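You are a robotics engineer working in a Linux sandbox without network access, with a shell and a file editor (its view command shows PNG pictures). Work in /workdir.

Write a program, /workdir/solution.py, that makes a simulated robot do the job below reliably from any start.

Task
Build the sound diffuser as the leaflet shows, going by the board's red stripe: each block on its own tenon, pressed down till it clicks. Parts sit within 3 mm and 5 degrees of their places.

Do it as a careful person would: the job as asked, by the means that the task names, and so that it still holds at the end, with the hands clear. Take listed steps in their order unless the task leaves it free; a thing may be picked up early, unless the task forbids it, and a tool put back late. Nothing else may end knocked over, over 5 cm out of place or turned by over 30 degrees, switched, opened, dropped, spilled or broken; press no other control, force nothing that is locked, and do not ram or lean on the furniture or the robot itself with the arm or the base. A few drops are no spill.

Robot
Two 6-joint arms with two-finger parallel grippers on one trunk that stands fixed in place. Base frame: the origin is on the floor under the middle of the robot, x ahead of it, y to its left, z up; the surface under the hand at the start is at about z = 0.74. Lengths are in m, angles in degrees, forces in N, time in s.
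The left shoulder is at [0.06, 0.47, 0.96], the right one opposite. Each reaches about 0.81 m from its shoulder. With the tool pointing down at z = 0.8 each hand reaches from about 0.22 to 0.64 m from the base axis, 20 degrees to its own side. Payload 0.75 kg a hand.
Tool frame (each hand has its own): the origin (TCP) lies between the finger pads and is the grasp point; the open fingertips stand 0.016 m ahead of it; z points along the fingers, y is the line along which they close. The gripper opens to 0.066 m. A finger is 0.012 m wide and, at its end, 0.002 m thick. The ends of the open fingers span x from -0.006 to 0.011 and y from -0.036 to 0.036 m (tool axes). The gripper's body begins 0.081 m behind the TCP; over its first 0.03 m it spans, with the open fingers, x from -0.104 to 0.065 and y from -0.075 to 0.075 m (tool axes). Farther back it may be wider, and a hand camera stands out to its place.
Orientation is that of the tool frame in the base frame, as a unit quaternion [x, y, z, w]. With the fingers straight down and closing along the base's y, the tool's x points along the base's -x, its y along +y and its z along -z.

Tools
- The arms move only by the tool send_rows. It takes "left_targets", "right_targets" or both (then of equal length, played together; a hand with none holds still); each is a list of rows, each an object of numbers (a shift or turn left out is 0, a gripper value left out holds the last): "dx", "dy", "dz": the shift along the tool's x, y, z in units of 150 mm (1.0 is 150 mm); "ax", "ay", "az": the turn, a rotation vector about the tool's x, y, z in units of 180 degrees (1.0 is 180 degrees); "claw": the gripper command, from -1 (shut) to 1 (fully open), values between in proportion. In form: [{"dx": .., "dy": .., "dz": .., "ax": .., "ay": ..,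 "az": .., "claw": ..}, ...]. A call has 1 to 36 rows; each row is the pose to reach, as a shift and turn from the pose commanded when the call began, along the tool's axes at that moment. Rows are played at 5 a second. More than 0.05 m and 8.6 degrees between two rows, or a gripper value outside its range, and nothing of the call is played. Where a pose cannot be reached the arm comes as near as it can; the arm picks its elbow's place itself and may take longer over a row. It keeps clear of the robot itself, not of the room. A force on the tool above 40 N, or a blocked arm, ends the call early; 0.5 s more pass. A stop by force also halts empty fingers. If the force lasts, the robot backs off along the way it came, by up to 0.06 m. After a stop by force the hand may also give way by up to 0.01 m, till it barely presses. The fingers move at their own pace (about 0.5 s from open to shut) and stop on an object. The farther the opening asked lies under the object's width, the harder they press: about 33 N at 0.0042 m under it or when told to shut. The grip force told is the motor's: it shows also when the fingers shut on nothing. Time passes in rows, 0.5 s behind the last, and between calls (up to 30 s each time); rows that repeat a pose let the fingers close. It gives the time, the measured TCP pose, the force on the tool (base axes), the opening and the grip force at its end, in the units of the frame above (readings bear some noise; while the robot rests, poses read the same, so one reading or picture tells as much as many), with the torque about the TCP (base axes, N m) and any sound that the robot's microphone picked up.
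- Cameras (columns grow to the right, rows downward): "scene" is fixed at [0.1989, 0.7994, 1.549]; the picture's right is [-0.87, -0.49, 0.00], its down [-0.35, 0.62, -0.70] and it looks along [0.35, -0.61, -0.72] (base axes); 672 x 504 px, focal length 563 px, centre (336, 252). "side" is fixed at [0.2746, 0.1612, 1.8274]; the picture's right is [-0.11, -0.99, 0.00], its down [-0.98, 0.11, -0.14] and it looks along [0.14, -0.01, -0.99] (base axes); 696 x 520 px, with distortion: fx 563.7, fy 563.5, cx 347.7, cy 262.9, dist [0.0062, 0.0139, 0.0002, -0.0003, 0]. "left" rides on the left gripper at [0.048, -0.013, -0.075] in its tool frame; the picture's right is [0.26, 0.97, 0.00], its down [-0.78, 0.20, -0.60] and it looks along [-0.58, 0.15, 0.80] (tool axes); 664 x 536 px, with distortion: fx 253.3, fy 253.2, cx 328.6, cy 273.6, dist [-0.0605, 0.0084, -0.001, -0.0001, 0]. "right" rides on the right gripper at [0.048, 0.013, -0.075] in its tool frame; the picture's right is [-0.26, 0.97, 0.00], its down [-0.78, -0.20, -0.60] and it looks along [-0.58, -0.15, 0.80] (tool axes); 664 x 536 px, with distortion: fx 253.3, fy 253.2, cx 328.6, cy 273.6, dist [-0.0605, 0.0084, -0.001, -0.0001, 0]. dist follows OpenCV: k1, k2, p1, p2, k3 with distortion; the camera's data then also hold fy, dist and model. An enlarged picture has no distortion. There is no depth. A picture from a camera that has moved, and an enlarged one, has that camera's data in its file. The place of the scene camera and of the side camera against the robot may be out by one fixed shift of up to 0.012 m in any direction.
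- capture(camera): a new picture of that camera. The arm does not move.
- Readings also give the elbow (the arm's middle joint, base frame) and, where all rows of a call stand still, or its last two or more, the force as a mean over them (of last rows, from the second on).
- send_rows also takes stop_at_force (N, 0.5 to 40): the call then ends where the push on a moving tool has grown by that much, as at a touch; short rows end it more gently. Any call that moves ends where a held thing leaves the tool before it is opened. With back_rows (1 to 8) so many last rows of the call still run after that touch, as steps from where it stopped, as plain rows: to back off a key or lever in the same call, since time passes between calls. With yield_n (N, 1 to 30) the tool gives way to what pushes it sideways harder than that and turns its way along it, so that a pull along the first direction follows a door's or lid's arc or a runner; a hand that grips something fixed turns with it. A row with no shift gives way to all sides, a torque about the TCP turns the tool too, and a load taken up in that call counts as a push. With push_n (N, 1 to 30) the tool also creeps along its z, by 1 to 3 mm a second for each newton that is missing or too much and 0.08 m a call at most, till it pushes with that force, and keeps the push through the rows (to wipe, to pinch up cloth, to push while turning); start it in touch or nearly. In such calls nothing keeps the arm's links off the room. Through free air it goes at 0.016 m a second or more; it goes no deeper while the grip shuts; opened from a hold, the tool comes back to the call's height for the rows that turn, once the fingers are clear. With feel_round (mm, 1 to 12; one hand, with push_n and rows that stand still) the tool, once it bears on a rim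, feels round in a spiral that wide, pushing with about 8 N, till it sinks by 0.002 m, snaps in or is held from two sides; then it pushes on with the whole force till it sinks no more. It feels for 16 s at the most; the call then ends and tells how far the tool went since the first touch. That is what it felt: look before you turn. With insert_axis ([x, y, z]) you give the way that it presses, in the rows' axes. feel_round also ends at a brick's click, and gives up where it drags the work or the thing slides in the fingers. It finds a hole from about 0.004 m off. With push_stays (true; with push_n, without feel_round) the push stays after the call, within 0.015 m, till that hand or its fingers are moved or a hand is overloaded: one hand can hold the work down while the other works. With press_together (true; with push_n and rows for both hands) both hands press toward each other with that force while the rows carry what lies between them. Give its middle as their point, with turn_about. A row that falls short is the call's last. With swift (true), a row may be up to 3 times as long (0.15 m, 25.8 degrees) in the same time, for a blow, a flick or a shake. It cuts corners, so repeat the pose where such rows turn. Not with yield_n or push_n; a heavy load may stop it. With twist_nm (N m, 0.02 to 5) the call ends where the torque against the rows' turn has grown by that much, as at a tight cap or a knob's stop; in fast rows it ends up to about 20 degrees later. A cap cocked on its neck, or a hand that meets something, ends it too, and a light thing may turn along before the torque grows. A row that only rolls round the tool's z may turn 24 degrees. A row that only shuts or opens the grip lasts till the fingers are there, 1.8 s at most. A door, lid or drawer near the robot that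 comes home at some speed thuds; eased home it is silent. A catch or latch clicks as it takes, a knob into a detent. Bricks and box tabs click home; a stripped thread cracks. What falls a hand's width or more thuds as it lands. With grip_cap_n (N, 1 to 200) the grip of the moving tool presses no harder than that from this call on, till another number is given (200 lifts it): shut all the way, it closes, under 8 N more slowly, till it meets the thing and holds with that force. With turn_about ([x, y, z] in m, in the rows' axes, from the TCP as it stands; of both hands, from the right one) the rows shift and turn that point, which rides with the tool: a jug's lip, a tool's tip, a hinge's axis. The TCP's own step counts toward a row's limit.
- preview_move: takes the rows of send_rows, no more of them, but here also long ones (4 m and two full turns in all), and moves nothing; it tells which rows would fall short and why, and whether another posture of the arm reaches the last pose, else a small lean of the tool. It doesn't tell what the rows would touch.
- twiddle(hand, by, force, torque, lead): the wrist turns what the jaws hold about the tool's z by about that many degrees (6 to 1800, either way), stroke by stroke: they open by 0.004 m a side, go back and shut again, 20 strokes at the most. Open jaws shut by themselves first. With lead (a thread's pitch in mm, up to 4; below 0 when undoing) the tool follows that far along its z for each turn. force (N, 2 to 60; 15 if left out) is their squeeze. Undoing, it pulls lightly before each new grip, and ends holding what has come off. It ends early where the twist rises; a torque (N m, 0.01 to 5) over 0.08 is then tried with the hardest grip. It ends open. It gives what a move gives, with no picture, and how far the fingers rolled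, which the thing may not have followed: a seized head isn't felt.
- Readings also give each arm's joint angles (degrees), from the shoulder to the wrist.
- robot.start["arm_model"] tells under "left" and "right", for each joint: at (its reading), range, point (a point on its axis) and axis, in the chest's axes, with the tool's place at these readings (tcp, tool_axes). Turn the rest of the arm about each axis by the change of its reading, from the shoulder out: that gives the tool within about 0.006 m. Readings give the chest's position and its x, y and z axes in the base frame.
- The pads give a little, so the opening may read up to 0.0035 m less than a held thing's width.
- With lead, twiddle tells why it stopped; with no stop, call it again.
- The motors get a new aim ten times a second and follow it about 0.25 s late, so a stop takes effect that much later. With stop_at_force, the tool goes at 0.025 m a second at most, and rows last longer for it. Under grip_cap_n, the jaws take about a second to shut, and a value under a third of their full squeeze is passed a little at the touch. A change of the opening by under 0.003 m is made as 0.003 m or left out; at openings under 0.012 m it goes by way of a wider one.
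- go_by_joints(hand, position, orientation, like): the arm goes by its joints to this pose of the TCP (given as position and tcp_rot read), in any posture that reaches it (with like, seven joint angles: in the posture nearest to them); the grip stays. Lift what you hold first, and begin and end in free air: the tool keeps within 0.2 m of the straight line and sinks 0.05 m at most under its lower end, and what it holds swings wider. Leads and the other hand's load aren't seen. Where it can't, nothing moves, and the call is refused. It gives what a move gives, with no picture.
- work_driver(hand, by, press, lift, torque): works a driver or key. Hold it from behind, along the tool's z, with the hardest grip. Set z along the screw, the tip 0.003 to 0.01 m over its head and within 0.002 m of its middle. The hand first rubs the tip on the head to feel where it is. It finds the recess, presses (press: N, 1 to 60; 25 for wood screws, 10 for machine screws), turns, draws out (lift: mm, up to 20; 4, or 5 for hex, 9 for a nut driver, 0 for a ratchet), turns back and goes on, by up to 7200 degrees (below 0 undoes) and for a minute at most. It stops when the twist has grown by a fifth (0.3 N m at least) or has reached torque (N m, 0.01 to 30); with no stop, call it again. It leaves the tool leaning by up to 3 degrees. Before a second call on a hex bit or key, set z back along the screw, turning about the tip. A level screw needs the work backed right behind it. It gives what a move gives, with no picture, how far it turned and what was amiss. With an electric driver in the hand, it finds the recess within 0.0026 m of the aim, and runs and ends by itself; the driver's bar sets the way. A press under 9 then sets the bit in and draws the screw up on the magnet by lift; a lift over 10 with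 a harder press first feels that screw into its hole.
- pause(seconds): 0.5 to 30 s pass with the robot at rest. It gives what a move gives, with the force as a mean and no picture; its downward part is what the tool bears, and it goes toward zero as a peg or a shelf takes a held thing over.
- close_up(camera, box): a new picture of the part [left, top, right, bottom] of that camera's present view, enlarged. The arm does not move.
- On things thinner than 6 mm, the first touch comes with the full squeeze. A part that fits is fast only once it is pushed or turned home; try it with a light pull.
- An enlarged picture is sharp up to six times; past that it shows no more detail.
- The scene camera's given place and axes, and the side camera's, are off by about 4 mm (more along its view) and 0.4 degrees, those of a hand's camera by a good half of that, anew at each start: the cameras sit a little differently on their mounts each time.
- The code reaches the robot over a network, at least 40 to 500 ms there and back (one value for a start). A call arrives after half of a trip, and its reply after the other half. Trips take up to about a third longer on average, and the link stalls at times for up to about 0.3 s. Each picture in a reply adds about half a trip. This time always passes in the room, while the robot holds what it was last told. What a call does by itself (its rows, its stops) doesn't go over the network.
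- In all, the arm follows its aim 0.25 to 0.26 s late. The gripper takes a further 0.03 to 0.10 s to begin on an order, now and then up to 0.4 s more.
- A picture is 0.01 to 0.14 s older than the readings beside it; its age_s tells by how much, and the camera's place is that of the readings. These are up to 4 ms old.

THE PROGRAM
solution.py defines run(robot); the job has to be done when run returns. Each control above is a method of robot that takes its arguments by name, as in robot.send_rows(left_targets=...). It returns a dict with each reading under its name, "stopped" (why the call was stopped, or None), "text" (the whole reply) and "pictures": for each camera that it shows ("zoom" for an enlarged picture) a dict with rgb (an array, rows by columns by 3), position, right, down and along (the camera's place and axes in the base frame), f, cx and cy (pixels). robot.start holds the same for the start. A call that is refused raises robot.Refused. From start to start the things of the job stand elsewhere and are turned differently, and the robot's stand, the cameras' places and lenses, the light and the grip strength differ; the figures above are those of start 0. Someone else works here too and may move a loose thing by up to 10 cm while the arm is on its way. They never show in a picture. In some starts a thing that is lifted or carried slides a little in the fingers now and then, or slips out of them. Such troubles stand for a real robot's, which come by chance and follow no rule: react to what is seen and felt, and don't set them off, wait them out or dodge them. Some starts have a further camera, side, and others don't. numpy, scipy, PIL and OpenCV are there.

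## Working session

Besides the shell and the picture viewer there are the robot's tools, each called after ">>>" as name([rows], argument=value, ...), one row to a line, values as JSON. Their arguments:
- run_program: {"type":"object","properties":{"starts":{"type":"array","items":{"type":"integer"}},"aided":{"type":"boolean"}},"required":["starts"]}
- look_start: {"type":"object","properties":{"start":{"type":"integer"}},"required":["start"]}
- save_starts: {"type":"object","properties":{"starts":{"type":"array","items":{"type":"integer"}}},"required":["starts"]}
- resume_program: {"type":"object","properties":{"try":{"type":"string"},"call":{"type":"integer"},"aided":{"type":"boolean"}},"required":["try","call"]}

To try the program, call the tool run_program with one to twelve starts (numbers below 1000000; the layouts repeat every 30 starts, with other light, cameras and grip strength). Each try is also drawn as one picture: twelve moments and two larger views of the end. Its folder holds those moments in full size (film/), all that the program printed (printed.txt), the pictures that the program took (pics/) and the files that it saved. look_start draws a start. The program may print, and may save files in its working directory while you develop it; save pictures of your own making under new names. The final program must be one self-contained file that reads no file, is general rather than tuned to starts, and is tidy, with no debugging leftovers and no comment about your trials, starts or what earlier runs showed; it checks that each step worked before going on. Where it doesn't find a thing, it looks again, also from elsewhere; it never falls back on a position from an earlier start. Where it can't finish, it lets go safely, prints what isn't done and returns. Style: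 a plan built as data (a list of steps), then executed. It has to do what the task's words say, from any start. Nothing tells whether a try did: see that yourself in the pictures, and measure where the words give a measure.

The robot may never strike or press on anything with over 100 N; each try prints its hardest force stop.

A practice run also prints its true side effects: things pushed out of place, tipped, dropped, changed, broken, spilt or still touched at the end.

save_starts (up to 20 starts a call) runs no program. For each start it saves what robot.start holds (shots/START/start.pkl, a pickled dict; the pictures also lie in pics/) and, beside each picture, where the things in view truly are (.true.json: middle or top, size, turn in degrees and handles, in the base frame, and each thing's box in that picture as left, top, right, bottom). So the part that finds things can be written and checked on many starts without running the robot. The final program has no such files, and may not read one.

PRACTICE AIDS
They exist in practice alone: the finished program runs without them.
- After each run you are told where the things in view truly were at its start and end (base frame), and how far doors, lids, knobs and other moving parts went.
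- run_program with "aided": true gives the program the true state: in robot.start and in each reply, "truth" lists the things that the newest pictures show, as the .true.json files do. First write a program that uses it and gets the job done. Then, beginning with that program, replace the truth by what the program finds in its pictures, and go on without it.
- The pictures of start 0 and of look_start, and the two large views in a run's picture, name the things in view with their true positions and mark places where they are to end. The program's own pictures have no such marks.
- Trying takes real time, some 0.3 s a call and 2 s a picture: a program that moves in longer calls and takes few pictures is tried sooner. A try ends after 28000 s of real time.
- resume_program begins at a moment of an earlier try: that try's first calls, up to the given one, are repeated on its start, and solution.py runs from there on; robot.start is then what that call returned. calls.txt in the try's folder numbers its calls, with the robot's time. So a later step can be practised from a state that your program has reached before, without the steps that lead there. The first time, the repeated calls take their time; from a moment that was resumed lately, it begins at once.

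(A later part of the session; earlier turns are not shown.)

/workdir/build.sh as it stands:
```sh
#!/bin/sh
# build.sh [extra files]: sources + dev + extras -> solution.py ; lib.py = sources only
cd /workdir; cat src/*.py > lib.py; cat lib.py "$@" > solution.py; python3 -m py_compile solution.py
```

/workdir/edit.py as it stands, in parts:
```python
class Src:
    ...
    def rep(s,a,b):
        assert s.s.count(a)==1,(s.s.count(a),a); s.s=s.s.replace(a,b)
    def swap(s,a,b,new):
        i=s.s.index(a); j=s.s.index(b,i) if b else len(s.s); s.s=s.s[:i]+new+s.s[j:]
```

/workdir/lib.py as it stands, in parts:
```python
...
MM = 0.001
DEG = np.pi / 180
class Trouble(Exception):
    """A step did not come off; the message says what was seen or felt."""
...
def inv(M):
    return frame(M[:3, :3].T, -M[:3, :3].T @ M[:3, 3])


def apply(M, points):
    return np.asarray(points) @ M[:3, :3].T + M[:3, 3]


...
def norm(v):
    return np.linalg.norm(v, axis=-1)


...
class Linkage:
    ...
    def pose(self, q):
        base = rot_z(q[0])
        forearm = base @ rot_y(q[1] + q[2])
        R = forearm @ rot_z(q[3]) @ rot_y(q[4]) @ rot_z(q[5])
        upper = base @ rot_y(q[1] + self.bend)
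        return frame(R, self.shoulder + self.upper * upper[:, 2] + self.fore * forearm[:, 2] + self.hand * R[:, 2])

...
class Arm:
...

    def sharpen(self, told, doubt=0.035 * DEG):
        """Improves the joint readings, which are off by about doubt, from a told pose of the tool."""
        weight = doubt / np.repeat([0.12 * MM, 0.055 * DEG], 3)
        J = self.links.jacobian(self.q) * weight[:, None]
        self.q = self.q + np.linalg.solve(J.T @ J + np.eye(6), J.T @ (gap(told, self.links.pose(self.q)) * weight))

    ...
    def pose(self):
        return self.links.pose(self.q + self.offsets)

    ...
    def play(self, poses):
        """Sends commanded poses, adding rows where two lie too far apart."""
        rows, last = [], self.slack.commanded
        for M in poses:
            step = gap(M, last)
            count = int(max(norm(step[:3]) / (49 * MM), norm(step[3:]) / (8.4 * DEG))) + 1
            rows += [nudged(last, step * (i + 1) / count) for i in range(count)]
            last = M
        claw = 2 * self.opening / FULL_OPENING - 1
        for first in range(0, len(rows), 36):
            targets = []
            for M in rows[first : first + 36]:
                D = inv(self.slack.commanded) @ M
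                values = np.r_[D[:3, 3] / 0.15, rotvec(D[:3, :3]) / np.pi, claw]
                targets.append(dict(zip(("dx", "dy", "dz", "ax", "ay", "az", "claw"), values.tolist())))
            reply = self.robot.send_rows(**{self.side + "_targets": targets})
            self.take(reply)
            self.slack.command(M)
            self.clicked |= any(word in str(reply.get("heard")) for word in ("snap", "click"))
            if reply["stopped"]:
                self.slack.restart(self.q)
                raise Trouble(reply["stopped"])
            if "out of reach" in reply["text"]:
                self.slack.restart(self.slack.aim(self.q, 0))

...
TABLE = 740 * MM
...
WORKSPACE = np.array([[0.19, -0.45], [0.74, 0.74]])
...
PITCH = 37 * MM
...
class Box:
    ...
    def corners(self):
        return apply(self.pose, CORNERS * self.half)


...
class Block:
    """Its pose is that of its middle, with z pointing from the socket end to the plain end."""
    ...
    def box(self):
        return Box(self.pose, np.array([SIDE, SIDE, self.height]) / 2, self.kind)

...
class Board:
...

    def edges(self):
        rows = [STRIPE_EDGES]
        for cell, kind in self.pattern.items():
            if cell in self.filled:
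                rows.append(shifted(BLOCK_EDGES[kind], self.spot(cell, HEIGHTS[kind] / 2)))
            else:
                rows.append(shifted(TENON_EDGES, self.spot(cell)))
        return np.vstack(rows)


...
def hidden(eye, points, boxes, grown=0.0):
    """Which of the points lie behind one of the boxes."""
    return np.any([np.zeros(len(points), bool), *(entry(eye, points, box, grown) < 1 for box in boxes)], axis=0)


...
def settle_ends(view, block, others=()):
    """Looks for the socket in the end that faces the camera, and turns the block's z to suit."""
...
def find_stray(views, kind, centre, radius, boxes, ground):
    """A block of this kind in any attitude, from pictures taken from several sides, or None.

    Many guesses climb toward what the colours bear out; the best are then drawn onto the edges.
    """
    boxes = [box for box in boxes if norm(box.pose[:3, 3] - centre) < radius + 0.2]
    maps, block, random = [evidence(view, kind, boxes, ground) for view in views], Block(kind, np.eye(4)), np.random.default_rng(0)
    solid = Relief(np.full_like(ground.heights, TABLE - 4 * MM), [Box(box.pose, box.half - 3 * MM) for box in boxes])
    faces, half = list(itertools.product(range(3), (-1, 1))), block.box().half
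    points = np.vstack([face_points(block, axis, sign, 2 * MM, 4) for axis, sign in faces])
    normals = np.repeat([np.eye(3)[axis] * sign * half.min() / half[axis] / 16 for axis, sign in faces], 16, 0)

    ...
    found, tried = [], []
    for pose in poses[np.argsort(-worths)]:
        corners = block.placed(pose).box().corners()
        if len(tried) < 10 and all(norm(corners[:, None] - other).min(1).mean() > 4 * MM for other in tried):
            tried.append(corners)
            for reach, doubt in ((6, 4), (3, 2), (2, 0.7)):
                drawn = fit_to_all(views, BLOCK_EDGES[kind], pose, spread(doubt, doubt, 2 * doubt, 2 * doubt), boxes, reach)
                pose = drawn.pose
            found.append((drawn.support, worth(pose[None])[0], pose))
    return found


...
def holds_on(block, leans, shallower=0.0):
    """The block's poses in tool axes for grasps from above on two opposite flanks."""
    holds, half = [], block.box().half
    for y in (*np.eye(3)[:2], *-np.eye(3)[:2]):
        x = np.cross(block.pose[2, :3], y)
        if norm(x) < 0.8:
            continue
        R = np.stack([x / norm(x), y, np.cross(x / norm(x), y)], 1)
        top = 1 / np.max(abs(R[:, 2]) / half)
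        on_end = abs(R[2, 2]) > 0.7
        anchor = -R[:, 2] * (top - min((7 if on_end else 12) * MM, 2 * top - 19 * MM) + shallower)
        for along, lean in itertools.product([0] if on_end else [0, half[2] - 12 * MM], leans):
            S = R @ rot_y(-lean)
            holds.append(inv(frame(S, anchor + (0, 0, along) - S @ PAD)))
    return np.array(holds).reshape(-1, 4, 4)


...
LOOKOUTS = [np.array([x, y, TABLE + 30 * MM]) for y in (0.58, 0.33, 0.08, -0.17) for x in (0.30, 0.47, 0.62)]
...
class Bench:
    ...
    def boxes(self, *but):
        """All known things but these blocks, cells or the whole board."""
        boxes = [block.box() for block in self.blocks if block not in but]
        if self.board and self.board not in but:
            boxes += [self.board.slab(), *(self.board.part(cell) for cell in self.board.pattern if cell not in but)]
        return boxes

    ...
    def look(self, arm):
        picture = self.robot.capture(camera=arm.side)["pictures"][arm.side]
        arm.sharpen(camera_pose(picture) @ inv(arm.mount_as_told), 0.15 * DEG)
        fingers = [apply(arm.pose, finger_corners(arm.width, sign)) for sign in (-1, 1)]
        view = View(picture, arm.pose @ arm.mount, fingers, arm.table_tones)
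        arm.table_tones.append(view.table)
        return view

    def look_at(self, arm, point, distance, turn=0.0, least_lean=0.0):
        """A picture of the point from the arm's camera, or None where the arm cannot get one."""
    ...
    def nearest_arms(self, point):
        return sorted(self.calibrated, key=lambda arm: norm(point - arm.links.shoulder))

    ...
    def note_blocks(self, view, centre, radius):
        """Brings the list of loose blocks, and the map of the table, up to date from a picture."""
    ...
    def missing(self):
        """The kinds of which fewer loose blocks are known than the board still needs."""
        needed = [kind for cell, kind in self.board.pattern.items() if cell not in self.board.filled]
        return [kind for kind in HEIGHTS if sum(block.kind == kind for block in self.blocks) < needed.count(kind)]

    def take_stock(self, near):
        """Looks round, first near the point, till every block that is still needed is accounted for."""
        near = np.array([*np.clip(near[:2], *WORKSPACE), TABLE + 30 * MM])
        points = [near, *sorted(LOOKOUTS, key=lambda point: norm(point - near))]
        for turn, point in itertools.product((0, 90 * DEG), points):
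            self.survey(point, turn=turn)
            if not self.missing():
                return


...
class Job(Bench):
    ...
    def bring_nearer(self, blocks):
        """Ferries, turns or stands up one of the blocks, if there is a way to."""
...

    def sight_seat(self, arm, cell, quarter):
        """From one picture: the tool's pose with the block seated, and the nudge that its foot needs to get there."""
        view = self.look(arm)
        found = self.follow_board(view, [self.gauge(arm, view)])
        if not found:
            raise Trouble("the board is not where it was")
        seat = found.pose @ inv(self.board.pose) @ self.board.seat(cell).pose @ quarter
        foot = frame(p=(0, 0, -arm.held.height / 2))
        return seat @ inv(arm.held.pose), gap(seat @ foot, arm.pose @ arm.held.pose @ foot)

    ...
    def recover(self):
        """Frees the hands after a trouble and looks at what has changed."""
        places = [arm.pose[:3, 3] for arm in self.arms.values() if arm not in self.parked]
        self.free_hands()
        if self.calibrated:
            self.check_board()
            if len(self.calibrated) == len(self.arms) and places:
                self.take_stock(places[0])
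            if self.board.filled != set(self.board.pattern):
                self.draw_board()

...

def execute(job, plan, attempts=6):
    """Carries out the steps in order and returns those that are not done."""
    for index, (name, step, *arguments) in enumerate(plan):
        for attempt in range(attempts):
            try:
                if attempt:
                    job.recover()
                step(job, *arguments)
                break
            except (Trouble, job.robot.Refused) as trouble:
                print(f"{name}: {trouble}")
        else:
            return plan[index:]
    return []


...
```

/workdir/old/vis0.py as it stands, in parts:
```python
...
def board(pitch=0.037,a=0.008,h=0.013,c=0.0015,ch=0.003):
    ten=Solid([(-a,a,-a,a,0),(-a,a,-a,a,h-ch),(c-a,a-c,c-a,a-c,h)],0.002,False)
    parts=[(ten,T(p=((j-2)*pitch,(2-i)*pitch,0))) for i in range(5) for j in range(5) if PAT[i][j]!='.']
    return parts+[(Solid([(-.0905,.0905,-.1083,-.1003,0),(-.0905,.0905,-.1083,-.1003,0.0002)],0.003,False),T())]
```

```bash
cd /workdir && cat src/55_blocks.py src/40_view.py
```

```text
# ---------------------------------------------------------------- finding blocks

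LYING = rot_y(np.pi / 2)


def face_points(block, axis, sign, inset=4 * MM, count=5):
    """A grid of points on one of the block's faces."""
    half = block.box().half
    spans = [[sign * h] if i == axis else np.linspace(inset - h, h - inset, count) for i, h in enumerate(half)]
    return apply(block.pose, list(itertools.product(*spans)))


def top_points(block):
    axis = np.argmax(abs(block.pose[2, :3]))
    return face_points(block, axis, np.sign(block.pose[2, axis]))


def slid(image, dx, dy):
    return cv2.warpAffine(image, np.array([[1.0, 0, -dx], [0, 1.0, -dy]]), image.shape[::-1])


def block_candidates(view, centre, radius, floor):
    """(score, block) for rectangles of the right colour and size at the heights of the blocks' upper faces."""
    step = 2.5 * MM
    size = int(2 * radius / step)
    levels = [(height, [(kind, SIDE, np.eye(3))]) for kind, height in HEIGHTS.items()]
    levels.append((SIDE, [(kind, height, LYING) for kind, height in HEIGHTS.items()]))
    found = []
    for rise, shapes in levels:
        best = {kind: np.zeros((2, size, size), np.float32) for kind, _, _ in shapes}
        for yaw in np.arange(0, 90, 6) * DEG:
            plane = frame(rot_z(yaw), (*centre[:2], floor + rise))
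            tone = view.rectified(view.tone, plane, step, size)
            walls = []
            for dx, dy in ((1, 0), (0, 1)):
                change = cv2.blur(cv2.Sobel(tone, -1, dx, dy, ksize=1), (1 + 9 * dy, 1 + 9 * dx))
                power = cv2.transform(change * change, EDGE_WEIGHTS[None] ** 2)
                walls.append(cv2.log(power / (power + 0.22**2) + 0.03))
            for kind, length, posture in shapes:
                colour = view.rectified(view.likeness(kind), plane, step, size)
                for quarter in range(1 + (length != SIDE)):
                    x, y = np.roll([length, SIDE], quarter) / step / 2
                    fill = cv2.blur(colour, (int(2 * x) - 2, int(2 * y) - 2))
                    if fill.max() < 0.5:
                        continue
                    sides = slid(walls[0], x, 0) + slid(walls[0], -x, 0) + slid(walls[1], 0, y) + slid(walls[1], 0, -y)
                    score = cv2.exp(sides / 4) * ramp(fill, 0.35, 0.85)
                    back = cv2.getRotationMatrix2D((size // 2, size // 2), -yaw / DEG, 1)
                    score = cv2.warpAffine(score, back, (size, size), flags=cv2.INTER_NEAREST)
                    better = score > best[kind][0]
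                    best[kind][0][better], best[kind][1][better] = score[better], yaw + quarter * np.pi / 2
        for kind, _, posture in shapes:
            score, yaws = best[kind]
            for i, j in np.argwhere((score > 0.3) & (score == cv2.dilate(score, np.ones((7, 7))))):
                xy = centre[:2] + (np.array([j, i]) - size // 2) * step
                if np.all((xy > WORKSPACE[0]) & (xy < WORKSPACE[1])):
                    found.append((score[i, j], Block(kind, frame(rot_z(yaws[i, j]) @ posture, (*xy, floor + rise / 2)))))
    return sorted(found, key=lambda item: -item[0])


def top_rim(block):
    """Points on the upper face, less those where a socket may be."""
    return np.delete(top_points(block), [6, 7, 8, 11, 12, 13, 16, 17, 18], 0)


def colour_suits(view, block):
    """From 0 to 1: whether the upper face has the block's colour."""
    rim = top_rim(block)
    merit = ramp(sample(view.likeness(block.kind), view.pixels(rim)).mean(), 0.3, 0.75)
    if block.kind == "cream":
        inside, around = (sample(view.tone, view.pixels(rim + wider * (rim - rim.mean(0)))) for wider in (0, 0.8))
        lighter, warmer, _ = (inside - around).T
        merit *= ramp(np.median(lighter + abs(warmer)), 0.12, 0.28)
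    return merit


def shading_suits(view, block, others):
    """From 0 to 1: whether the upper face is evenly lit and the other faces suit it."""
    rim = top_rim(block)
    light = sample(view.tone, view.pixels(rim))[:, 0]
    plane = np.c_[rim[:, :2] - block.at[:2], np.ones(len(rim))]
    merit = ramp(np.std(light - 0.7 * plane @ np.linalg.lstsq(plane, light, rcond=None)[0]), 0.16, 0.06)
    flanks = []
    for axis, sign in itertools.product(range(3), (-1, 1)):
        face, normal = face_points(block, axis, sign), block.pose[:3, axis] * sign
        sight = view.eye - face.mean(0)
        if normal[2] < 0.7 and normal @ sight > 0.2 * norm(sight):
            flanks += list(face[view.sees(face) & ~hidden(view.eye, face, others, 2 * MM)])
    if len(flanks) > 8:
        pixels = view.pixels(np.array(flanks))
        colour = sample(view.likeness("wood" if block.kind == "cream" else block.kind), pixels).mean()
        shade = np.median(light) - np.median(sample(view.tone, pixels)[:, 0])
        merit *= ramp(colour, -0.2, 0.5) * ramp(shade, -0.25, 0.15)
    return merit


def settle_ends(view, block, others=()):
    """Looks for the socket in the end that faces the camera, and turns the block's z to suit."""
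    for sign in (-1, 1):
        sight = view.eye - apply(block.pose, (0, 0, sign * block.height / 2))
        middle, rim = face_points(block, 2, sign, 12 * MM), face_points(block, 2, sign, 4 * MM, 2)
        facing = sign * block.pose[:3, 2] @ sight / norm(sight)
        points = np.vstack([middle, rim])
        if facing < 0.35 or facing * view.f / norm(sight) < 400 or not view.sees(points).all() or hidden(view.eye, points, others).any():
            continue
        shade = np.median(sample(view.tone, view.pixels(rim))[:, 0]) - np.percentile(sample(view.tone, view.pixels(middle))[:, 0], 30)
        if shade > 0.22 or shade < 0.12:
            if (shade > 0.22) == (sign > 0):
                block.pose = block.pose @ frame(rot_y(np.pi))
            block.ends_known = True
        return


def overlap(one, other):
    """Whether two boxes take up much the same room."""
    inner = [np.vstack([apply(b.pose, CORNERS * (b.half - 6 * MM)), b.pose[:3, 3]]) for b in (one, other)]
    return any(np.all(abs(apply(inv(b.pose), p)) < b.half, axis=1).any() for b, p in zip((other, one), inner))


def clash(view, one, other):
    """Whether the two cannot both be what the picture shows."""
    if norm(one.at - other.at) > 0.16:
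        return False
    covered = max(hidden(view.eye, top_points(a), [b.box()]).mean() for a, b in ((one, other), (other, one)))
    return covered > 0.3 or overlap(one.box(), other.box())


def plain_to_see(view, block, others):
    top, sight = top_points(block), view.eye - block.at
    return view.sees(top).all() and sight[2] > 0.5 * norm(sight) and hidden(view.eye, top, others).mean() < 0.2


def nearest_turn(R, target):
    """R turned by quarters about its own axes to lie nearest the target."""
    relative = R.T @ target
    turns = Rotation.create_group("O").as_matrix()
    return R @ turns[np.argmax((turns * relative).sum((1, 2)))]


def at_rest(block, floor):
    """The block's pose, set flat on the floor if that is how it nearly lies."""
    R = block.pose[:3, :3]
    axis = np.argmax(abs(R[2]))
    up, rise = R[:, axis] * np.sign(R[2, axis]), block.box().half[axis]
    if up[2] < np.cos(6 * DEG) or abs(block.at[2] - rise - floor) > 8 * MM:
        return block.pose
    return frame(rot(np.cross(up, (0, 0, 1))) @ R, (*block.at[:2], floor + rise))


def refit(view, block, others, ground):
    """The block as the picture shows it near where it is thought to be."""
    others = [box for box in others if norm(box.pose[:3, 3] - block.at) < 0.2]
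    reach = np.clip(2.5 * MM * view.f / norm(view.eye - block.at), 3, 7)
    guess = at_rest(block, ground.floor_at(block.at))
    doubt = spread(4, 3, 3, 5) if guess is block.pose else spread(4, 1.5, 0.4, 5)
    found = fit(view, BLOCK_EDGES[block.kind], guess, doubt, others, reach=reach, faint=0.1)
    seen = block.placed(found.pose)
    seen.merit = ramp(found.support, 0.3, 0.8) * colour_suits(view, seen)
    return seen


def find_blocks(view, centre, radius, known, ground, floor=TABLE + 2 * MM):
    """The loose blocks that show within the radius; known are the boxes of things already accounted for."""
    rivals = []
    for score, block in block_candidates(view, centre, radius, floor):
        free = not any(overlap(block.box(), box) for box in known if norm(box.pose[:3, 3] - block.at) < 0.2)
        if free and plain_to_see(view, block, known) and colour_suits(view, block) * shading_suits(view, block, known) > 0.05:
            rivals.append((score, block))
    chosen = []
    for _ in range(2):  # the second time round, the blocks first chosen may hide parts of others
        ranked = []
        for score, rough in rivals[:40]:
            others = [*known, *(b.box() for b in chosen if not clash(view, b, rough))]
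            block = refit(view, rough, others, ground)
            block.merit *= np.sqrt(score) * shading_suits(view, block, others)
            ranked.append((block, score, rough))
        ranked.sort(key=lambda item: -item[0].merit)
        rivals, chosen = [(score, rough) for block, score, rough in ranked if block.merit > 0.08], []
        for block, _, _ in ranked:
            if block.merit > 0.4 and not any(clash(view, block, b) for b in chosen):
                chosen.append(block)
    return chosen


# ---------------------------------------------------------------- pictures


def ramp(x, zero, one):
    return np.clip((x - zero) / (one - zero), 0, 1)


def tones(rgb):
    """Log brightness, warmth (red against blue) and greenness of each pixel."""
    mix = np.array([[1 / 3, 1 / 3, 1 / 3], [1, 0, -1], [-0.5, 1, -0.5]])
    return cv2.transform(cv2.log(cv2.GaussianBlur(rgb.astype(np.float32), (0, 0), 0.7) + 12), mix)


COLOURS = {
    "table": lambda light, warm, green: ramp(abs(warm + 0.1 * np.minimum(light, 0)), 0.13, 0.06) * ramp(light, -0.9, -0.7) * ramp(light, 0.4, 0.25),
    "grey": lambda light, warm, green: ramp(abs(warm), 0.24, 0.16) * ramp(abs(green), 0.1, 0.05) * ramp(light, -0.95, -0.6),
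    "red": lambda light, warm, green: ramp(warm, 0.45, 0.7) * ramp(green, -0.15, -0.3),
    "wood": lambda light, warm, green: ramp(warm, 0.22, 0.38) * ramp(green, -0.06, 0.0),
    "cream": lambda light, warm, green: ramp(warm, 0.16, 0.24) * ramp(warm + 0.1 * light, 0.56, 0.47) * ramp(light, -0.7, -0.4),
    "teal": lambda light, warm, green: ramp(green - 0.2 * warm, 0.04, 0.12),
    "orange": lambda light, warm, green: ramp(warm - 2 * green, 0.5, 0.7) * ramp(green, -0.3, -0.2),
    "black": lambda light, warm, green: ramp(light + 1.5 * np.maximum(warm - 0.14, 0), -0.05, -0.3) * ramp(green - 0.2 * warm, 0.1, 0.04),
}


def sample(image, pixels, outside=None):
    """The image's values at these pixels, which may come in any shape."""
    flat = pixels.reshape(-1, 2).astype(np.float32)
    rows = np.vstack([flat, np.zeros((-len(flat) % 256 or 256, 2), np.float32)]).reshape(-1, 256, 2)
    border = cv2.BORDER_REPLICATE if outside is None else cv2.BORDER_CONSTANT
    values = cv2.remap(image, rows, None, cv2.INTER_LINEAR, borderMode=border, borderValue=outside or 0)
    return values.reshape(-1, *image.shape[2:])[: len(flat)].reshape(*pixels.shape[:-1], *image.shape[2:])


def entry(eye, points, box, grown=0.0):
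    """The share of the way from the eye to each point at which the box is met, or infinity."""
    R, half = box.pose[:3, :3], box.half + grown
    start, rays = (eye - box.pose[:3, 3]) @ R, (points - eye) @ R + 1e-12
    a, b = (-half - start) / rays, (half - start) / rays
    near, far = np.moveaxis(np.minimum(a, b), -1, 0), np.moveaxis(np.maximum(a, b), -1, 0)
    enter = np.maximum(np.maximum(near[0], near[1]), np.maximum(near[2], 0))
    return np.where(enter < np.minimum(np.minimum(far[0], far[1]), far[2]), enter, np.inf)


def hidden(eye, points, boxes, grown=0.0):
    """Which of the points lie behind one of the boxes."""
    return np.any([np.zeros(len(points), bool), *(entry(eye, points, box, grown) < 1 for box in boxes)], axis=0)


class View:
    """An undistorted picture with its camera's pose, its colours taken relative to the table's."""

    def __init__(self, picture, pose=None, covers=(), earlier=()):
        rgb, self.f = picture["rgb"], picture["f"]
        self.centre = np.array([picture["cx"], picture["cy"]]) - 0.5
        if "dist" in picture:
            K = np.array([[self.f, 0, self.centre[0]], [0, self.f, self.centre[1]], [0, 0, 1]])
            lens = K.copy()
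            lens[1, 1] = picture["fy"]
            rgb = cv2.undistort(rgb, lens, np.array(picture["dist"]), None, K)
        self.rgb = rgb
        self.pose = camera_pose(picture) if pose is None else pose
        self.whole = np.pad(np.ones(np.subtract(rgb.shape[:2], 6), np.float32), 3)
        self.clear = self.whole.copy()
        for points in covers:
            self.cover(self.clear, points, 0, 7)
        self.tone = tones(rgb)
        self.table = self.table_tone(earlier)
        self.tone -= self.table
        self.likenesses = {}

    @property
    def eye(self):
        return self.pose[:3, 3]

    def between_fingers(self, mount):
        """The same picture in tool axes, for what the fingers hold and so do not hide."""
        view = copy.copy(self)
        view.pose, view.clear = mount, self.whole
        return view

    def pixels(self, points):
        C = apply(inv(self.pose), points)
        return C[..., :2] / np.maximum(C[..., 2:], 4 * MM) * self.f + self.centre

    def on_level(self, pixels, z):
        rays = np.concatenate([(pixels - self.centre) / self.f, np.ones_like(pixels[..., :1])], -1) @ self.pose[:3, :3].T
        return self.eye + rays * (z - self.eye[2]) / np.minimum(rays[..., 2:], -1e-3)

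    def cover(self, image, points, value, rim=0):
        hull = cv2.convexHull(np.round(self.pixels(points) * 4).astype(np.int32))
        cv2.fillConvexPoly(image, hull, value, shift=2)
        if rim:
            cv2.polylines(image, [hull], True, value, rim, shift=2)

    def sees(self, points):
        return sample(self.clear, self.pixels(points), 0) > 0.99

    def table_tone(self, earlier):
        """The commonest bright, nearly grey tone where the table should be; earlier are this camera's past ones."""
        pixels = np.argwhere(self.clear[::6, ::6])[:, ::-1] * 6.0
        ground = self.on_level(pixels, TABLE)[:, :2]
        inside = np.all((ground > WORKSPACE[0]) & (ground < WORKSPACE[1]), axis=1)
        tone = sample(self.tone, pixels[inside] if inside.sum() > 200 else pixels)
        usual, leeway = (np.median(earlier, axis=0), (0.6, 0.08, 0.04)) if len(earlier) > 3 else ((4.9, -0.1, 0), (1, 0.35, 0.12))
        grey = tone[np.all(abs(tone - usual) < leeway, axis=1)]
        if len(grey) < 100:
            return np.float32(usual)
        return np.float32([np.percentile(grey[:, 0], 65), np.percentile(grey[:, 1], 40), np.median(grey[:, 2])])

    def likeness(self, name):
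        """From 0 to 1 for each pixel: how well it suits the named colour."""
        if name not in self.likenesses:
            self.likenesses[name] = COLOURS[name](*cv2.split(self.tone)) * self.clear
        return self.likenesses[name]

    def rectified(self, image, plane, step, size):
        """The image as laid on the plane's x and y, size pixels square round its origin."""
        C = (inv(self.pose) @ plane)[:3]
        K = np.array([[self.f, 0, self.centre[0]], [0, self.f, self.centre[1]], [0, 0, 1]])
        H = K @ np.c_[C[:, 0] * step, C[:, 1] * step, C[:, 3] - (C[:, 0] + C[:, 1]) * step * (size // 2)]
        return cv2.warpPerspective(image, H, (size, size), flags=cv2.INTER_LINEAR | cv2.WARP_INVERSE_MAP)


# ---------------------------------------------------------------- fitting models to edges

EDGE_WEIGHTS = np.array([1.0, 2.0, 2.5], np.float32)


@dataclass
class Fit:
    pose: np.ndarray
    information: np.ndarray  # about a nudge of the pose
    support: float  # the share of the edges in view that were found
    seen: float  # their length in pixels


def edges_in_view(view, edges, pose, own, others):
    """The edge rows that the camera should see, and their points in the model's frame."""
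    point, along, one, other, extra = edges.transpose(1, 0, 2)
    sight = apply(inv(pose), view.eye) - point
    sight /= norm(sight)[:, None]
    a, b = (sight * one).sum(1), (sight * other).sum(1)
    outline = a * b < 0
    out = np.where(outline[:, None], np.cross(along, sight), one + other)
    out *= (np.sign((out * (one + other)).sum(1)) / (norm(out) + 1e-9))[:, None]
    point = point + out * extra[:, :1]
    keep = np.flatnonzero(outline | ((np.minimum(a, b) > 0.12) & (extra[:, 1] > 0)))
    keep = keep[view.sees(apply(pose, point[keep]))]
    keep = keep[~hidden(view.eye, apply(pose, point[keep]), others, 1.5 * MM)]
    eye = apply(inv(pose), view.eye)
    lifted = point[keep] + sight[keep] * 4 * MM + out[keep] * 0.5 * MM
    keep = keep[~hidden(eye, lifted, own, -0.3 * MM)]
    return edges[keep], point[keep]


def fit(view, edges, guess, spread, others=(), own=(), reach=4.0, light=1.0, faint=0.15):
    """Draws a model onto the picture's edges, from the guess, which is off by about spread.

    others are boxes that may hide it, own its own boxes in its frame; reach is the search width in pixels.
    """
    pose, stiffness = guess, np.diag(np.array(spread, float) ** -2)
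    widths = [*np.geomspace(reach, 0.8, int(3 + 2 * np.log2(reach))), 0.8]
    for turn, width in enumerate(widths):
        if turn % 3 == 0:
            rows, points = edges_in_view(view, edges, pose, own, others)
            if len(rows) < 8:
                return Fit(guess, np.zeros((6, 6)), 0.0, 0.0)
        P = apply(pose, points)
        pixels = view.pixels(P)
        step = view.pixels(P + rows[:, 1] @ pose[:3, :3].T * rows[:, 4, 2:]) - pixels
        normal = step[:, ::-1] * (1, -1) / (norm(step)[:, None] + 1e-9)
        offsets = np.arange(-int(2.5 * width) - 4, int(2.5 * width) + 5)
        profile = sample(view.tone, pixels[:, None] + offsets[:, None] * normal[:, None])
        edge = norm((profile[:, 2:] - profile[:, :-2]) * EDGE_WEIGHTS * (light, 1, 1))
        before, middle, after = edge[:, :-2], edge[:, 1:-1], edge[:, 2:]
        peak = (middle >= after) & (middle > before)
        place = np.where(peak, offsets[2:-2] + 0.5 * (before - after) / np.minimum(before - 2 * middle + after, -1e-9), 0)
        vote = peak * middle**2 / (middle**2 + faint**2) * np.exp(-0.5 * (place / width) ** 2)
        total = vote.sum(1)
        miss, length = (vote * place).sum(1) / (total + 1e-9), np.minimum(norm(step), 4)
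        weight = total / (total + 0.2) * length / 3 / max(1.0, width / 2) ** 2
        C = apply(inv(view.pose), P)
        slope = np.c_[normal, -(normal * C[:, :2]).sum(1) / C[:, 2]] * view.f / C[:, 2:] @ view.pose[:3, :3].T
        J = np.c_[slope, np.cross(P - pose[:3, 3], slope)]
        information = J.T @ (J * weight[:, None])
        pose = nudged(pose, np.linalg.solve(information + stiffness, J.T @ (weight * miss) + stiffness @ gap(guess, pose)))
    return Fit(pose, information, float(np.minimum(total, 1) @ length / length.sum()), float(length.sum()))


def fit_to_all(views, edges, guess, doubt, others, reach):
    """The same for several pictures at once."""
    fits, stiffness = [fit(view, edges, guess, doubt, others, reach=reach, faint=0.1) for view in views], np.diag(doubt**-2)
    information, seen = sum(found.information for found in fits), sum(found.seen for found in fits)
    step = np.linalg.solve(information + stiffness, sum((found.information + stiffness) @ gap(found.pose, guess) for found in fits))
    return Fit(nudged(guess, step), information, sum(found.support * found.seen for found in fits) / (seen + 1e-9), seen)
```

```bash
cd /workdir && cat dev.py t14.py t13.py old/exp_drop.py edit.py; cat devview.py | head -80
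```

```text
# ==== dev only
import pickle, time, functools, traceback, os
np.set_printoptions(precision=2, suppress=True, linewidth=220)
_LOG = open('log.txt', 'a'); _S = dict(depth=0, n=0, clock=0, truth=None, job=None, pic=0)
def log(*a): print(' ' * _S['depth'], *a, sep=' ', file=_LOG, flush=True)
_U = np.array([MM] * 3 + [DEG] * 3)
def _fmt(x):
    if isinstance(x, Arm): return x.side
    if isinstance(x, Block): return f"<{x.kind} {x.at.round(3).tolist()} tilt{tilt_of(x.pose)/DEG:.0f} m{x.merit:.2f} e{int(x.ends_known)}>"
    if isinstance(x, Grasp): return f"<G {x.arm.side} skew{x.skew/DEG:.0f} cost{x.cost:.1f}>"
    if isinstance(x, Fit): return f"<Fit {_fmt(x.pose)} sup{x.support:.2f} seen{x.seen:.0f}>"
    if isinstance(x, View): return f"v{getattr(x,'n','')}"
    if isinstance(x, Box): return 'box'
    if isinstance(x, np.ndarray) and x.shape == (4, 4): return f"[{(x[:3,3]/MM).round(1).tolist()} y{yaw_of(x)/DEG:.1f} t{tilt_of(x)/DEG:.1f}]"
    if isinstance(x, np.ndarray) and x.shape == (6,): return str(x / _U)
    if isinstance(x, np.ndarray): return str(x.round(3).tolist())
    if isinstance(x, (tuple, list)): return '(' + ', '.join(map(_fmt, x)) + ')'
    if isinstance(x, float): return f"{x:.4g}"
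    return str(x)
def _trace(owner, name, after=None, quiet=False):
    f = owner[name] if isinstance(owner, dict) else getattr(owner, name)
    @functools.wraps(f)
    def g(*a, **k):
        shown = [x for x in a if not isinstance(x, (Bench, Relief, dict, Board))]
        if not quiet: log(f"{name}{_fmt(shown)} #{_S['n']} t{_S['clock']:.0f}")
        _S['depth'] += 1; t = time.process_time()
        try: r = f(*a, **k)
        except Trouble as e:
            log('!!', name, e); raise
        finally: _S['depth'] -= 1
        t = time.process_time() - t
        if after or r is not None: log(f" {name} ->", after(r, *a) if after else _fmt(r), f"cpu{t:.1f}" if t > 1 and quiet else '')
        return r
    if isinstance(owner, dict): owner[name] = g
    else: setattr(owner, name, g)
for _n in 'calibrate_arms check_board draw_board pick put_down peer_at_ends seat_block pass_edge press_home fit_block inspect make_room recover take_stock survey_table study_leaflet find_board'.split():
    _trace(Job, _n)
for _n in 'plan_pull follow_board sight_seat'.split(): _trace(Job, _n, quiet=True)
_trace(Job, 'gauge', lambda r, j, a, v: _fmt(a.held.pose) + f" before{_S.pop('as',0):.2f} sup{_S.get('sup',0):.2f} fits{_S.pop('fits',0)}", True)
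_trace(Job, 'note_blocks', lambda r, j, v, *a: _fmt(v) + ' ' + ' '.join(f"{k}{sum(b.kind==k for b in j.blocks)}" for k in HEIGHTS), True)
for _n in 'plan_drag plan_move'.split(): _trace(globals(), _n, quiet=True)
_trace(globals(), 'calibrate', lambda r, s, *a: _fmt(r) + ' ' + str(s[-1][0].offsets / DEG), True)
_aim = Slack.aim
def _a(self, q, way):
    r = _aim(self, q, way)
    if np.ndim(q) == 2: _S['aim'] = (q, way, r)
    return r
Slack.aim = _a
_trace(globals(), 'find_blocks', lambda r, *a: _fmt(r), True)
_fit = fit
def fit(*a, **k):
    r = _fit(*a, **k)
    if k.get('reach') == 2: _S['as'] = r.support
    if k.get('reach') == 6: _S['sup'] = r.support if not _S.get('fits') else max(_S['sup'], r.support); _S['fits'] = _S.get('fits', 0) + 1
    return r
_move = Arm.move
def _m(self, *goals, **k):
    q0 = self.q
    try:
        _move(self, *goals, **k)
        with open('moves.pkl', 'ab') as f: pickle.dump((self.side, q0, *_S['aim'], self.q, k.get('free', True), self.held and self.held.kind, self.force), f)
    finally: log(f"move {self.side[0]} {_fmt(goals[-1])} off{(gap(self.pose, goals[-1]) / _U).round(1).tolist()} F{self.force.round().tolist()} w{self.width/MM:.1f} #{_S['n']}")
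Arm.move = _m
_bd = Arm.bear_down
def _b(self, force):
    _bd(self, force); log('bear', force, 'F', self.force.round().tolist(), 'z %.1f' % (self.pose[2, 3] / MM))
Arm.bear_down = _b
_look = Bench.look
def _l(self, arm):
    v = _look(self, arm); v.n = _S['n']; _S['picture']['table'] = v.table
    with open('views.pkl', 'ab') as f:
        pickle.dump(dict(n=v.n, side=arm.side, q=arm.q, pose=arm.pose, mount=arm.mount, width=arm.width, pic={k: x for k, x in _S['picture'].items() if k != 'rgb'},
            held=arm.held and (arm.held.kind, arm.held.pose), board=self.board and (self.board.pose, set(self.board.filled)),
            blocks=[(b.kind, b.pose, b.ends_known, b.merit) for b in self.blocks], truth=_S['truth']), f)
    return v
Bench.look = _l
class _Robot:
    def __init__(s, robot): s._r = robot; s.start = robot.start; s.Refused = robot.Refused
    def __getattr__(s, name):
        def call(**k):
            _S['n'] += 1; r = getattr(s._r, name)(**k); _S['clock'] = r.get('clock', _S['clock'])
            if name == 'capture': _S['truth'] = r.get('truth'); _S['picture'] = r['pictures'][k['camera']]
            if r.get('heard'): log('HEARD', r['heard'], f"#{_S['n']}")
            if r.get('stopped'): log('STOPPED', r['stopped'], f"#{_S['n']}")
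            return r
        return call
for _p in (PREPARATION,):
    _p[:] = [(s[0], getattr(Job, s[1].__name__), *s[2:]) for s in _p]
import zlib
def _save(job):
    keep = job.robot, job.ground.grid
    job.robot = job.ground.grid = None
    for a in job.arms.values(): a.robot = None
    open(f"ck_{_S['n']}.z", 'wb').write(zlib.compress(pickle.dumps(_plain(job)), 1))
    job.robot, job.ground.grid = keep
    for a in job.arms.values(): a.robot = job.robot
def _plain(x):
    return dict(arms={s: {k: ({a: b for a, b in vars(v).items() if a != 'links'} if k in ('links', 'slack') else v and vars(v) if k == 'held' else v) for k, v in vars(a).items()} for s, a in x.arms.items()},
        calibrated=[a.side for a in x.calibrated], parked=[a.side for a in x.parked], votes=x.ground.votes.astype(np.float16), heights=x.ground.heights,
        board=vars(x.board), blocks=[vars(b) for b in x.blocks], rest={k: v for k, v in vars(x).items() if k not in ('arms', 'calibrated', 'parked', 'ground', 'board', 'blocks', 'robot')})
def _load(path, robot):
    d = pickle.loads(zlib.decompress(open(path, 'rb').read())); real = robot and robot.start
    class R: start = pickle.load(open('/workdir/shots/0/start.pkl', 'rb'))
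    job = Job(R); job.robot = robot
    for s, a in job.arms.items():
        for k, v in d['arms'][s].items():
            if k in ('links', 'slack'): vars(getattr(a, k)).update(v)
            else: setattr(a, k, v and Block(**v) if k == 'held' else v)
        a.robot = robot
    job.calibrated, job.parked = ([job.arms[s] for s in d[k]] for k in ('calibrated', 'parked'))
    job.ground.votes, job.ground.heights = d['votes'].astype(np.float32), d['heights']
    job.board, job.blocks = Board(**d['board']), [Block(**b) for b in d['blocks']]; vars(job).update(d['rest'])
    _S['n'] = int(path.split('_')[-1][:-2]); return job
_fb = Job.fit_block
def _fit_block(self, cell):
    if not any(a.held for a in self.arms.values()): _save(self)
    return _fb(self, cell)
Job.fit_block = _fit_block
_run = run
def run(robot):
    t = time.time()
    try: globals().get('experiment', _run)(_Robot(robot))
    except Exception: log(traceback.format_exc()); raise
    finally: log('END', _S['n'], 'calls', _S['clock'], 's; real', round(time.time() - t), 'cpu', round(time.process_time()))
from t13 import *
import t9
exec(open('/workdir/lib.py').read()) if 0 else None
sel=sys.argv[1:]; ims=[]; prev={}
for run,i,kind,ns in cases():
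    tag=f"{run[9:]}.{i}"
    if tag not in sel and not (not sel and tag in '50.0 50.1 52.1 52.2 53.0 54.0 54.1 54.2 55.0 56.0 56.1 57.0 57.1 58.0 59.2 48.0'): continue
    V=views(run); j=t9._load(f'/workdir/runs/{run}/ck_{ns[-1]}.z',None); j.blocks,j.board=world(V[ns[0]])
    vs=[view_of(V[n]) for n in (ns[0],ns[1],ns[2],ns[5])]; c=j.board.pose[:3,3]
    if tag=='54.2': prev[run]=prev.get(run,[])[:1]
    extra=prev.setdefault(run,[]); j.blocks=[b for b in j.blocks if norm(b.at-c)>.2]
    boxes=[b.box() for b in j.blocks+extra]+[j.board.slab()]+j.board.parts()
    t=time.time(); F=find_stray(vs,kind,c,.18,boxes,j.ground); t=time.time()-t
    F2=sorted(F,key=lambda f:-(f[0]+.5*f[1])); b=Block(kind,F2[0][2]); extra.append(b)
    tr=[x for n in ns for x in V[n]['truth'] if KIND.get(x['name'].split()[0])==kind]
    e=min(((norm(np.array(x['centre'])-b.at)/MM,x['tilt']) for x in tr),default=(99,0))
    print(tag,kind,'%.1fs'%t,'err %.1f tilt true %d got %.0f'%(*e,tilt_of(b.pose)/DEG),[(round(f[0],2),round(float(f[1]),2)) for f in F2[:5]],flush=True)
    if F2[0][0]>.6:
        for v in vs:
            if not b.ends_known: settle_ends(v,b,boxes)
        j.blocks+=extra[:-1]; rel=j.relief(); t=time.time(); m=plan_move(b,j.arms,rel); print('     ends',b.ends_known,'tilt %.0f'%(tilt_of(b.pose)/DEG),'up',b.pose[2,:3].round(2),t9._fmt(m),m and 'lean %.0f'%(lean_of(m[0].tool_at(b.pose))/DEG),'%.1fs'%(time.time()-t))
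    for v in vs[:2]:
        im=dots(canvas(v,3),v,BLOCK_EDGES[kind],b.pose,(),boxes,(0,255,0),3); im=crop(v,im,b.at,.08,3); cv2.putText(im,tag,(5,20),0,.6,(0,255,255),2); ims.append(im)
mont(ims,'/workdir/view/m.png',8,195)
from devview import *
import re
def cases():
    for d in sorted(glob.glob('/workdir/runs/021_*')):
        run=os.path.basename(d); log=open(d+'/log.txt').read()
        for i,(kind,ns) in enumerate(re.findall(r'DROPPED (\w+).*?DROPVIEWS (\[.*?\])',log,re.S)): yield run,i,kind,eval(ns)
def crop(v,im,p,r=.16,k=2,size=300):
    u=v.pixels(p)*k; s=r*v.f/norm(v.eye-p)*k
    return cv2.warpAffine(im,np.array([[size/2/s,0,size/2-u[0]*size/2/s],[0,size/2/s,size/2-u[1]*size/2/s]]),(size,size),flags=cv2.INTER_AREA)
if __name__=='__main__':
    ims=[]
    for run,i,kind,ns in cases():
        r=views(run)[ns[0]]; v=view_of(r); im=crop(v,canvas(v),apply(r['board'][0],(0,0,.04))); cv2.putText(im,f"{run[9:]}.{i} {kind}",(5,20),0,.6,(0,255,255),2); ims.append(im)
    mont(ims,'/workdir/view/m.png',6,260)

# ==== experiment: let blocks fall over the board and record views
def _drop_over_board(job, cell, rng, extra):
    arm = job.arms['left']
    job.fetch(cell)
    _, quarter, _ = plan_fitting(arm, arm.held.pose, job.board, cell, job.relief(cell))
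    M = job.board.seat(cell).pose @ quarter @ inv(arm.held.pose)
    for _ in range(50):
        xy = apply(job.board.pose, np.r_[rng.uniform(-.075, .075, 2), 0])[:2]
        G = M.copy(); G[:2, 3] = xy
        G = raised(job.above(arm, G, 0, 17.5 * MM), 10 * MM + extra)
        way = rot_z(rng.uniform(0, 6.3))[:, 0]
        A, B = (job.above(arm, frame(p=way * s) @ G, 0, 17.5 * MM) for s in (-.07, .02))
        z = max(A[2, 3], B[2, 3], G[2, 3]); A[2, 3] = B[2, 3] = z
        if max(arm.links.effort(X) for X in (A, B)) < 4: break
    job.travel(arm, A)
    real = arm.robot
    class Spy:
        def send_rows(s, left_targets):
            for r in left_targets[-3:]: r['claw'] = 0.4
            return real.send_rows(left_targets=left_targets)
    arm.robot = Spy(); arm.move(B, stride=24 * MM, free=False); arm.robot = real
    log('DROPPED', arm.held.kind, _fmt(arm.pose)); arm.held = None
    arm.move(raised(arm.pose, 50 * MM)); arm.grip(FULL_OPENING)
    job.check_board()
    ns = []
    for d, turn, lean in ((.26, 0, 0), (.26, 80, 0), (.26, -80, 0), (.26, 140, 0), (.26, -140, 0), (.26, 0, 20)):
        v = job.look_at(arm, apply(job.board.pose, (0, 0, .04)), d, turn * DEG, lean * DEG)
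        if v: ns.append(v.n)
    log('DROPVIEWS', ns); _save(job)
def experiment(robot):
    job = Job(robot)
    seed = int(abs(robot.start['left_position'][0] * 1e4 + robot.start['left_position'][2] * 7e4 + robot.start['right_position'][1] * 3e4))
    rng = np.random.default_rng(seed); k = rng.choice([2, 4, 6, 7, 10, 11, 12, 14, 14, 15, 15, 16])
    if execute(job, PREPARATION): return
    plan = assembly(job.pattern)
    if execute(job, plan[:k]): return
    for i, step in enumerate(plan[k:k + 3]):
        try: _drop_over_board(job, step[2], rng, 0.025 * bool(i))
        except Trouble as t: print(t); job.free_hands()
    print('dropped at', k)
class Src:
    def __init__(s,name):
        import glob; s.p=glob.glob(f'/workdir/src/{name}*')[0] if name[0].isdigit() else name; s.s=open(s.p).read()
    def __enter__(s): return s
    def __exit__(s,t,*a):
        if t is None: open(s.p,'w').write(s.s)
    def rep(s,a,b):
        assert s.s.count(a)==1,(s.s.count(a),a); s.s=s.s.replace(a,b)
    def swap(s,a,b,new):
        i=s.s.index(a); j=s.s.index(b,i) if b else len(s.s); s.s=s.s[:i]+new+s.s[j:]
exec(open('/workdir/offline.py').read())
import os
def views(run):
    d=glob.glob(f'/workdir/runs/{run}*')[0]; out={}
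    with open(d+'/views.pkl','rb') as f:
        while True:
            try: r=pickle.load(f)
            except EOFError: break
            out[r['n']]=r
    files=sorted([f for f in glob.glob(d+'/pics/*.png') if f.endswith(('left.png','right.png')) and not os.path.basename(f).startswith('000')],key=lambda f:int(os.path.basename(f).split('_')[0]))
    for r,f in zip(out.values(),files): r['file']=f; assert r['side'] in f
    return out
def view_of(r):
    pic=dict(r['pic']); pic['rgb']=cv2.imread(r['file'])[...,::-1].copy()
    v=View(pic,r['pose']@r['mount'],[apply(r['pose'],finger_corners(r['width'],s)) for s in(-1,1)],[pic['table']]*4 if 'table' in pic else ()); return v
def world(r):
    return [Block(*b) for b in r['blocks']], r['board'] and Board(r['board'][0],PAT,r['board'][1])
def draw(r,k=2):
    v=view_of(r); im=canvas(v,k); bs,board=world(r)
    for b in bs: dots(im,v,BLOCK_EDGES[b.kind],b.pose,(),[o.box() for o in bs if o is not b],(0,255,0),k)
    if board: dots(im,v,board.edges(),board.pose,Board(np.eye(4),PAT,board.filled).parts(),(),(255,255,0),k)
    if r['held']: dots(im,v,BLOCK_EDGES[r['held'][0]],r['pose']@r['held'][1],(),(),(0,0,255),k)
    cv2.putText(im,f"{r['n']} {r['side']}",(10,30),0,1,(0,255,255),2)
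    return im
if __name__=='__main__' and len(sys.argv)>2:
    V=views(sys.argv[1]); ns=[int(a) for a in sys.argv[2:]]
    mont([draw(V[n])[:800] for n in ns],'/workdir/view/m.png',min(len(ns),2 if len(ns)<=4 else 3),660 if len(ns)<=4 else 440)
```

```bash
cd /workdir && cat > /tmp/e.py <<'EOF'
from edit import Src
with Src('62') as f:
    f.rep('''    """A block of this kind in any attitude, from pictures taken from several sides, or None.

    Many guesses''','''    """The likeliest block of this kind, in any attitude, and its evidence, from pictures taken from several sides.

    Many guesses''')
    f.swap('''            found.append((drawn.support''',None,'''            found.append((Block(kind, pose, merit=drawn.support), worth(pose[None])[0]))
    return max(found, key=lambda item: item[0].merit + item[1] / 2)
''')
with Src('65') as f:
    f.rep("if norm(x) < 0.8:","if norm(x) < 0.65:")
with Src('70') as f:
    f.swap('''    def take_stock(self, near):''',None,'''    def scrutinise(self, point, follow=True):
        """Looks at a place from three sides for missing blocks, which may lie askew or half hidden."""
        point, views = np.array([*np.clip(point[:2], *WORKSPACE), TABLE + 60 * MM]), []
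        for arm, turn in itertools.product(self.nearest_arms(point), (0, 80 * DEG, -80 * DEG)):
            view = self.look_at(arm, point, 0.3, turn) if len(views) < 3 and self.missing() else None
            if view:
                views.append(view)
                self.note_blocks(view, point, 0.24)
        for kind in self.missing() if len(views) > 1 else []:
            stray, worth = find_stray(views, kind, point, 0.18, self.boxes(), self.ground)
            if stray.merit > 0.6 and worth > 0.05:
                for view in (view for view in views if not stray.ends_known):
                    settle_ends(view, stray, self.boxes())
                self.blocks.append(stray)
            elif follow and worth > 0.2:
                self.scrutinise(stray.at, False)

    def take_stock(self, near):
        """Looks round, first near the point, till every block that is still needed is accounted for."""
        near = np.array([*np.clip(near[:2], *WORKSPACE), TABLE + 30 * MM])
        lookouts = sorted(LOOKOUTS, key=lambda point: norm(point - near))
        rounds = [(self.survey, [near]), (self.scrutinise, [near, self.board.pose[:3, 3]]), (self.survey, lookouts), (self.scrutinise, lookouts)]
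        for look, points in rounds:
            for point in points:
                look(point)
                if not self.missing():
                    return
''')
    f.rep('''        picture = self.robot.capture(camera=arm.side)["pictures"][arm.side]
''','''        reply = self.robot.capture(camera=arm.side)
        picture = reply["pictures"][arm.side]
        arm.listen(reply)
''')
with Src('20') as f:
    f.rep('''            self.clicked |= any(word in str(reply.get("heard")) for word in ("snap", "click"))
''','''            self.listen(reply)
''')
    f.rep('''    def sharpen(self''','''    def listen(self, reply):
        self.clicked |= any(word in str(reply.get("heard")) for word in ("snap", "click"))

    def sharpen(self''')
with Src('30') as f:
    f.rep('''    def edges(self):
        rows = [STRIPE''','''    def bears(self, block):
        """Whether a loose block lies on the cells, or leans over them."""
        points = apply(inv(self.pose), np.vstack([block.box().corners(), block.at]))
        return bool(np.any(abs(points[:, :2]).max(1) < 2.5 * PITCH))

    def edges(self):
        rows = [STRIPE''')
with Src('80') as f:
    f.rep('''    def sight_seat(self''','''    def clear_board(self):
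        """Takes away the loose blocks that have fallen on the board."""
        for _ in range(5):
            strays = [block for block in self.blocks if self.board.bears(block)]
            if not strays:
                return
            if not self.bring_nearer(strays):
                break
        raise Trouble("a block that has fallen on the board cannot be taken off")

    def sight_seat(self''')
    f.rep('''                self.take_stock(places[0])
''','''                self.take_stock(places[0])
                self.clear_board()
''')
    f.rep("attempts=6","attempts=8")
with Src('dev.py') as f:
    f.rep("take_stock survey_table","take_stock scrutinise clear_board survey_table")
    f.rep("'plan_drag plan_move'","'plan_drag plan_move find_stray'")
EOF
cp /tmp/e.py e_tmp.py && python3 e_tmp.py && rm e_tmp.py && ./build.sh dev.py && grep -n -B2 -A2 '!!' runs/020_start95/log.txt | cut -c1-220 | head -60
```

```text
409-     follow_board -> <Fit [[307.3, 165.5, 760.1] y-85.5 t0.6] sup0.73 seen1490> 
410-    sight_seat -> ([[353.3, 95.1, 804.2] y-175.2 t168.5], [-0.44  0.37 -5.68 -1.22 10.73  0.35]) 
411:   !! seat_block the block has not gone onto its tenon
412:  !! fit_block the block has not gone onto its tenon
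413- recover() #320 t440
414-  move l [[345.4, 93.8, 839.7] y-175.5 t179.2] off[-1.3, 1.6, -5.8, 0.4, 0.6, 0.1] F[1.0, 1.0, -8.0] w33.8 #321
--
631-     sight_seat -> ([[230.5, 192.4, 810.0] y94.2 t171.3], [ -2.13   3.86 -23.31   0.56   0.53  -0.08]) 
632-    move l [[230.5, 192.4, 831.0] y94.2 t171.3] off[1.5, -3.0, 2.2, -0.6, -0.5, 0.1] F[-1.0, -1.0, 7.0] w33.9 #481
633:    !! pass_edge the block cannot be lined up with its tenon
634:   !! seat_block the block cannot be lined up with its tenon
635:  !! fit_block the block cannot be lined up with its tenon
636- recover() #481 t659
637-  move l [[232.0, 189.3, 863.2] y94.3 t170.7] off[1.2, -1.8, 0.9, -0.0, -0.0, 0.1] F[0.0, 0.0, -10.0] w33.9 #482
--
796-   bear 24 F [15.0, -17.0, 25.0] z 847.8
797-   move l [[343.6, 164.1, 881.0] y94.9 t180.0] off[-3.0, 0.8, 2.6, 0.0, 0.2, 0.3] F[-0.0, -1.0, -8.0] w0.0 #593
798:   !! press_home the block did not click
799:  !! fit_block the block did not click
800- recover() #594 t794
801-  move l [[341.5, 164.8, 915.1] y95.1 t179.9] off[-1.9, -0.2, 2.5, 0.1, -0.0, 0.2] F[0.0, -0.0, -8.0] w66.0 #595
--
1102-   STOPPED stopped in row 6 (left hand): the held thing left the tool; the commanded pose is now the measured one #815
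1103-   move l [[340.5, 204.6, 953.5] y94.5 t175.0] off[144.3, 79.7, -31.5, 0.1, 0.6, 50.7] F[-0.0, 0.0, 0.0] w0.0 #815
1104:   !! seat_block stopped in row 6 (left hand): the held thing left the tool; the commanded pose is now the measured one
1105:  !! fit_block stopped in row 6 (left hand): the held thing left the tool; the commanded pose is now the measured one
1106- recover() #815 t1091
1107-  move l [[484.7, 284.3, 952.0] y145.3 t175.4] off[2.5, -1.3, 8.4, -0.6, -1.2, 0.1] F[-0.0, 0.0, -8.0] w0.0 #816
```

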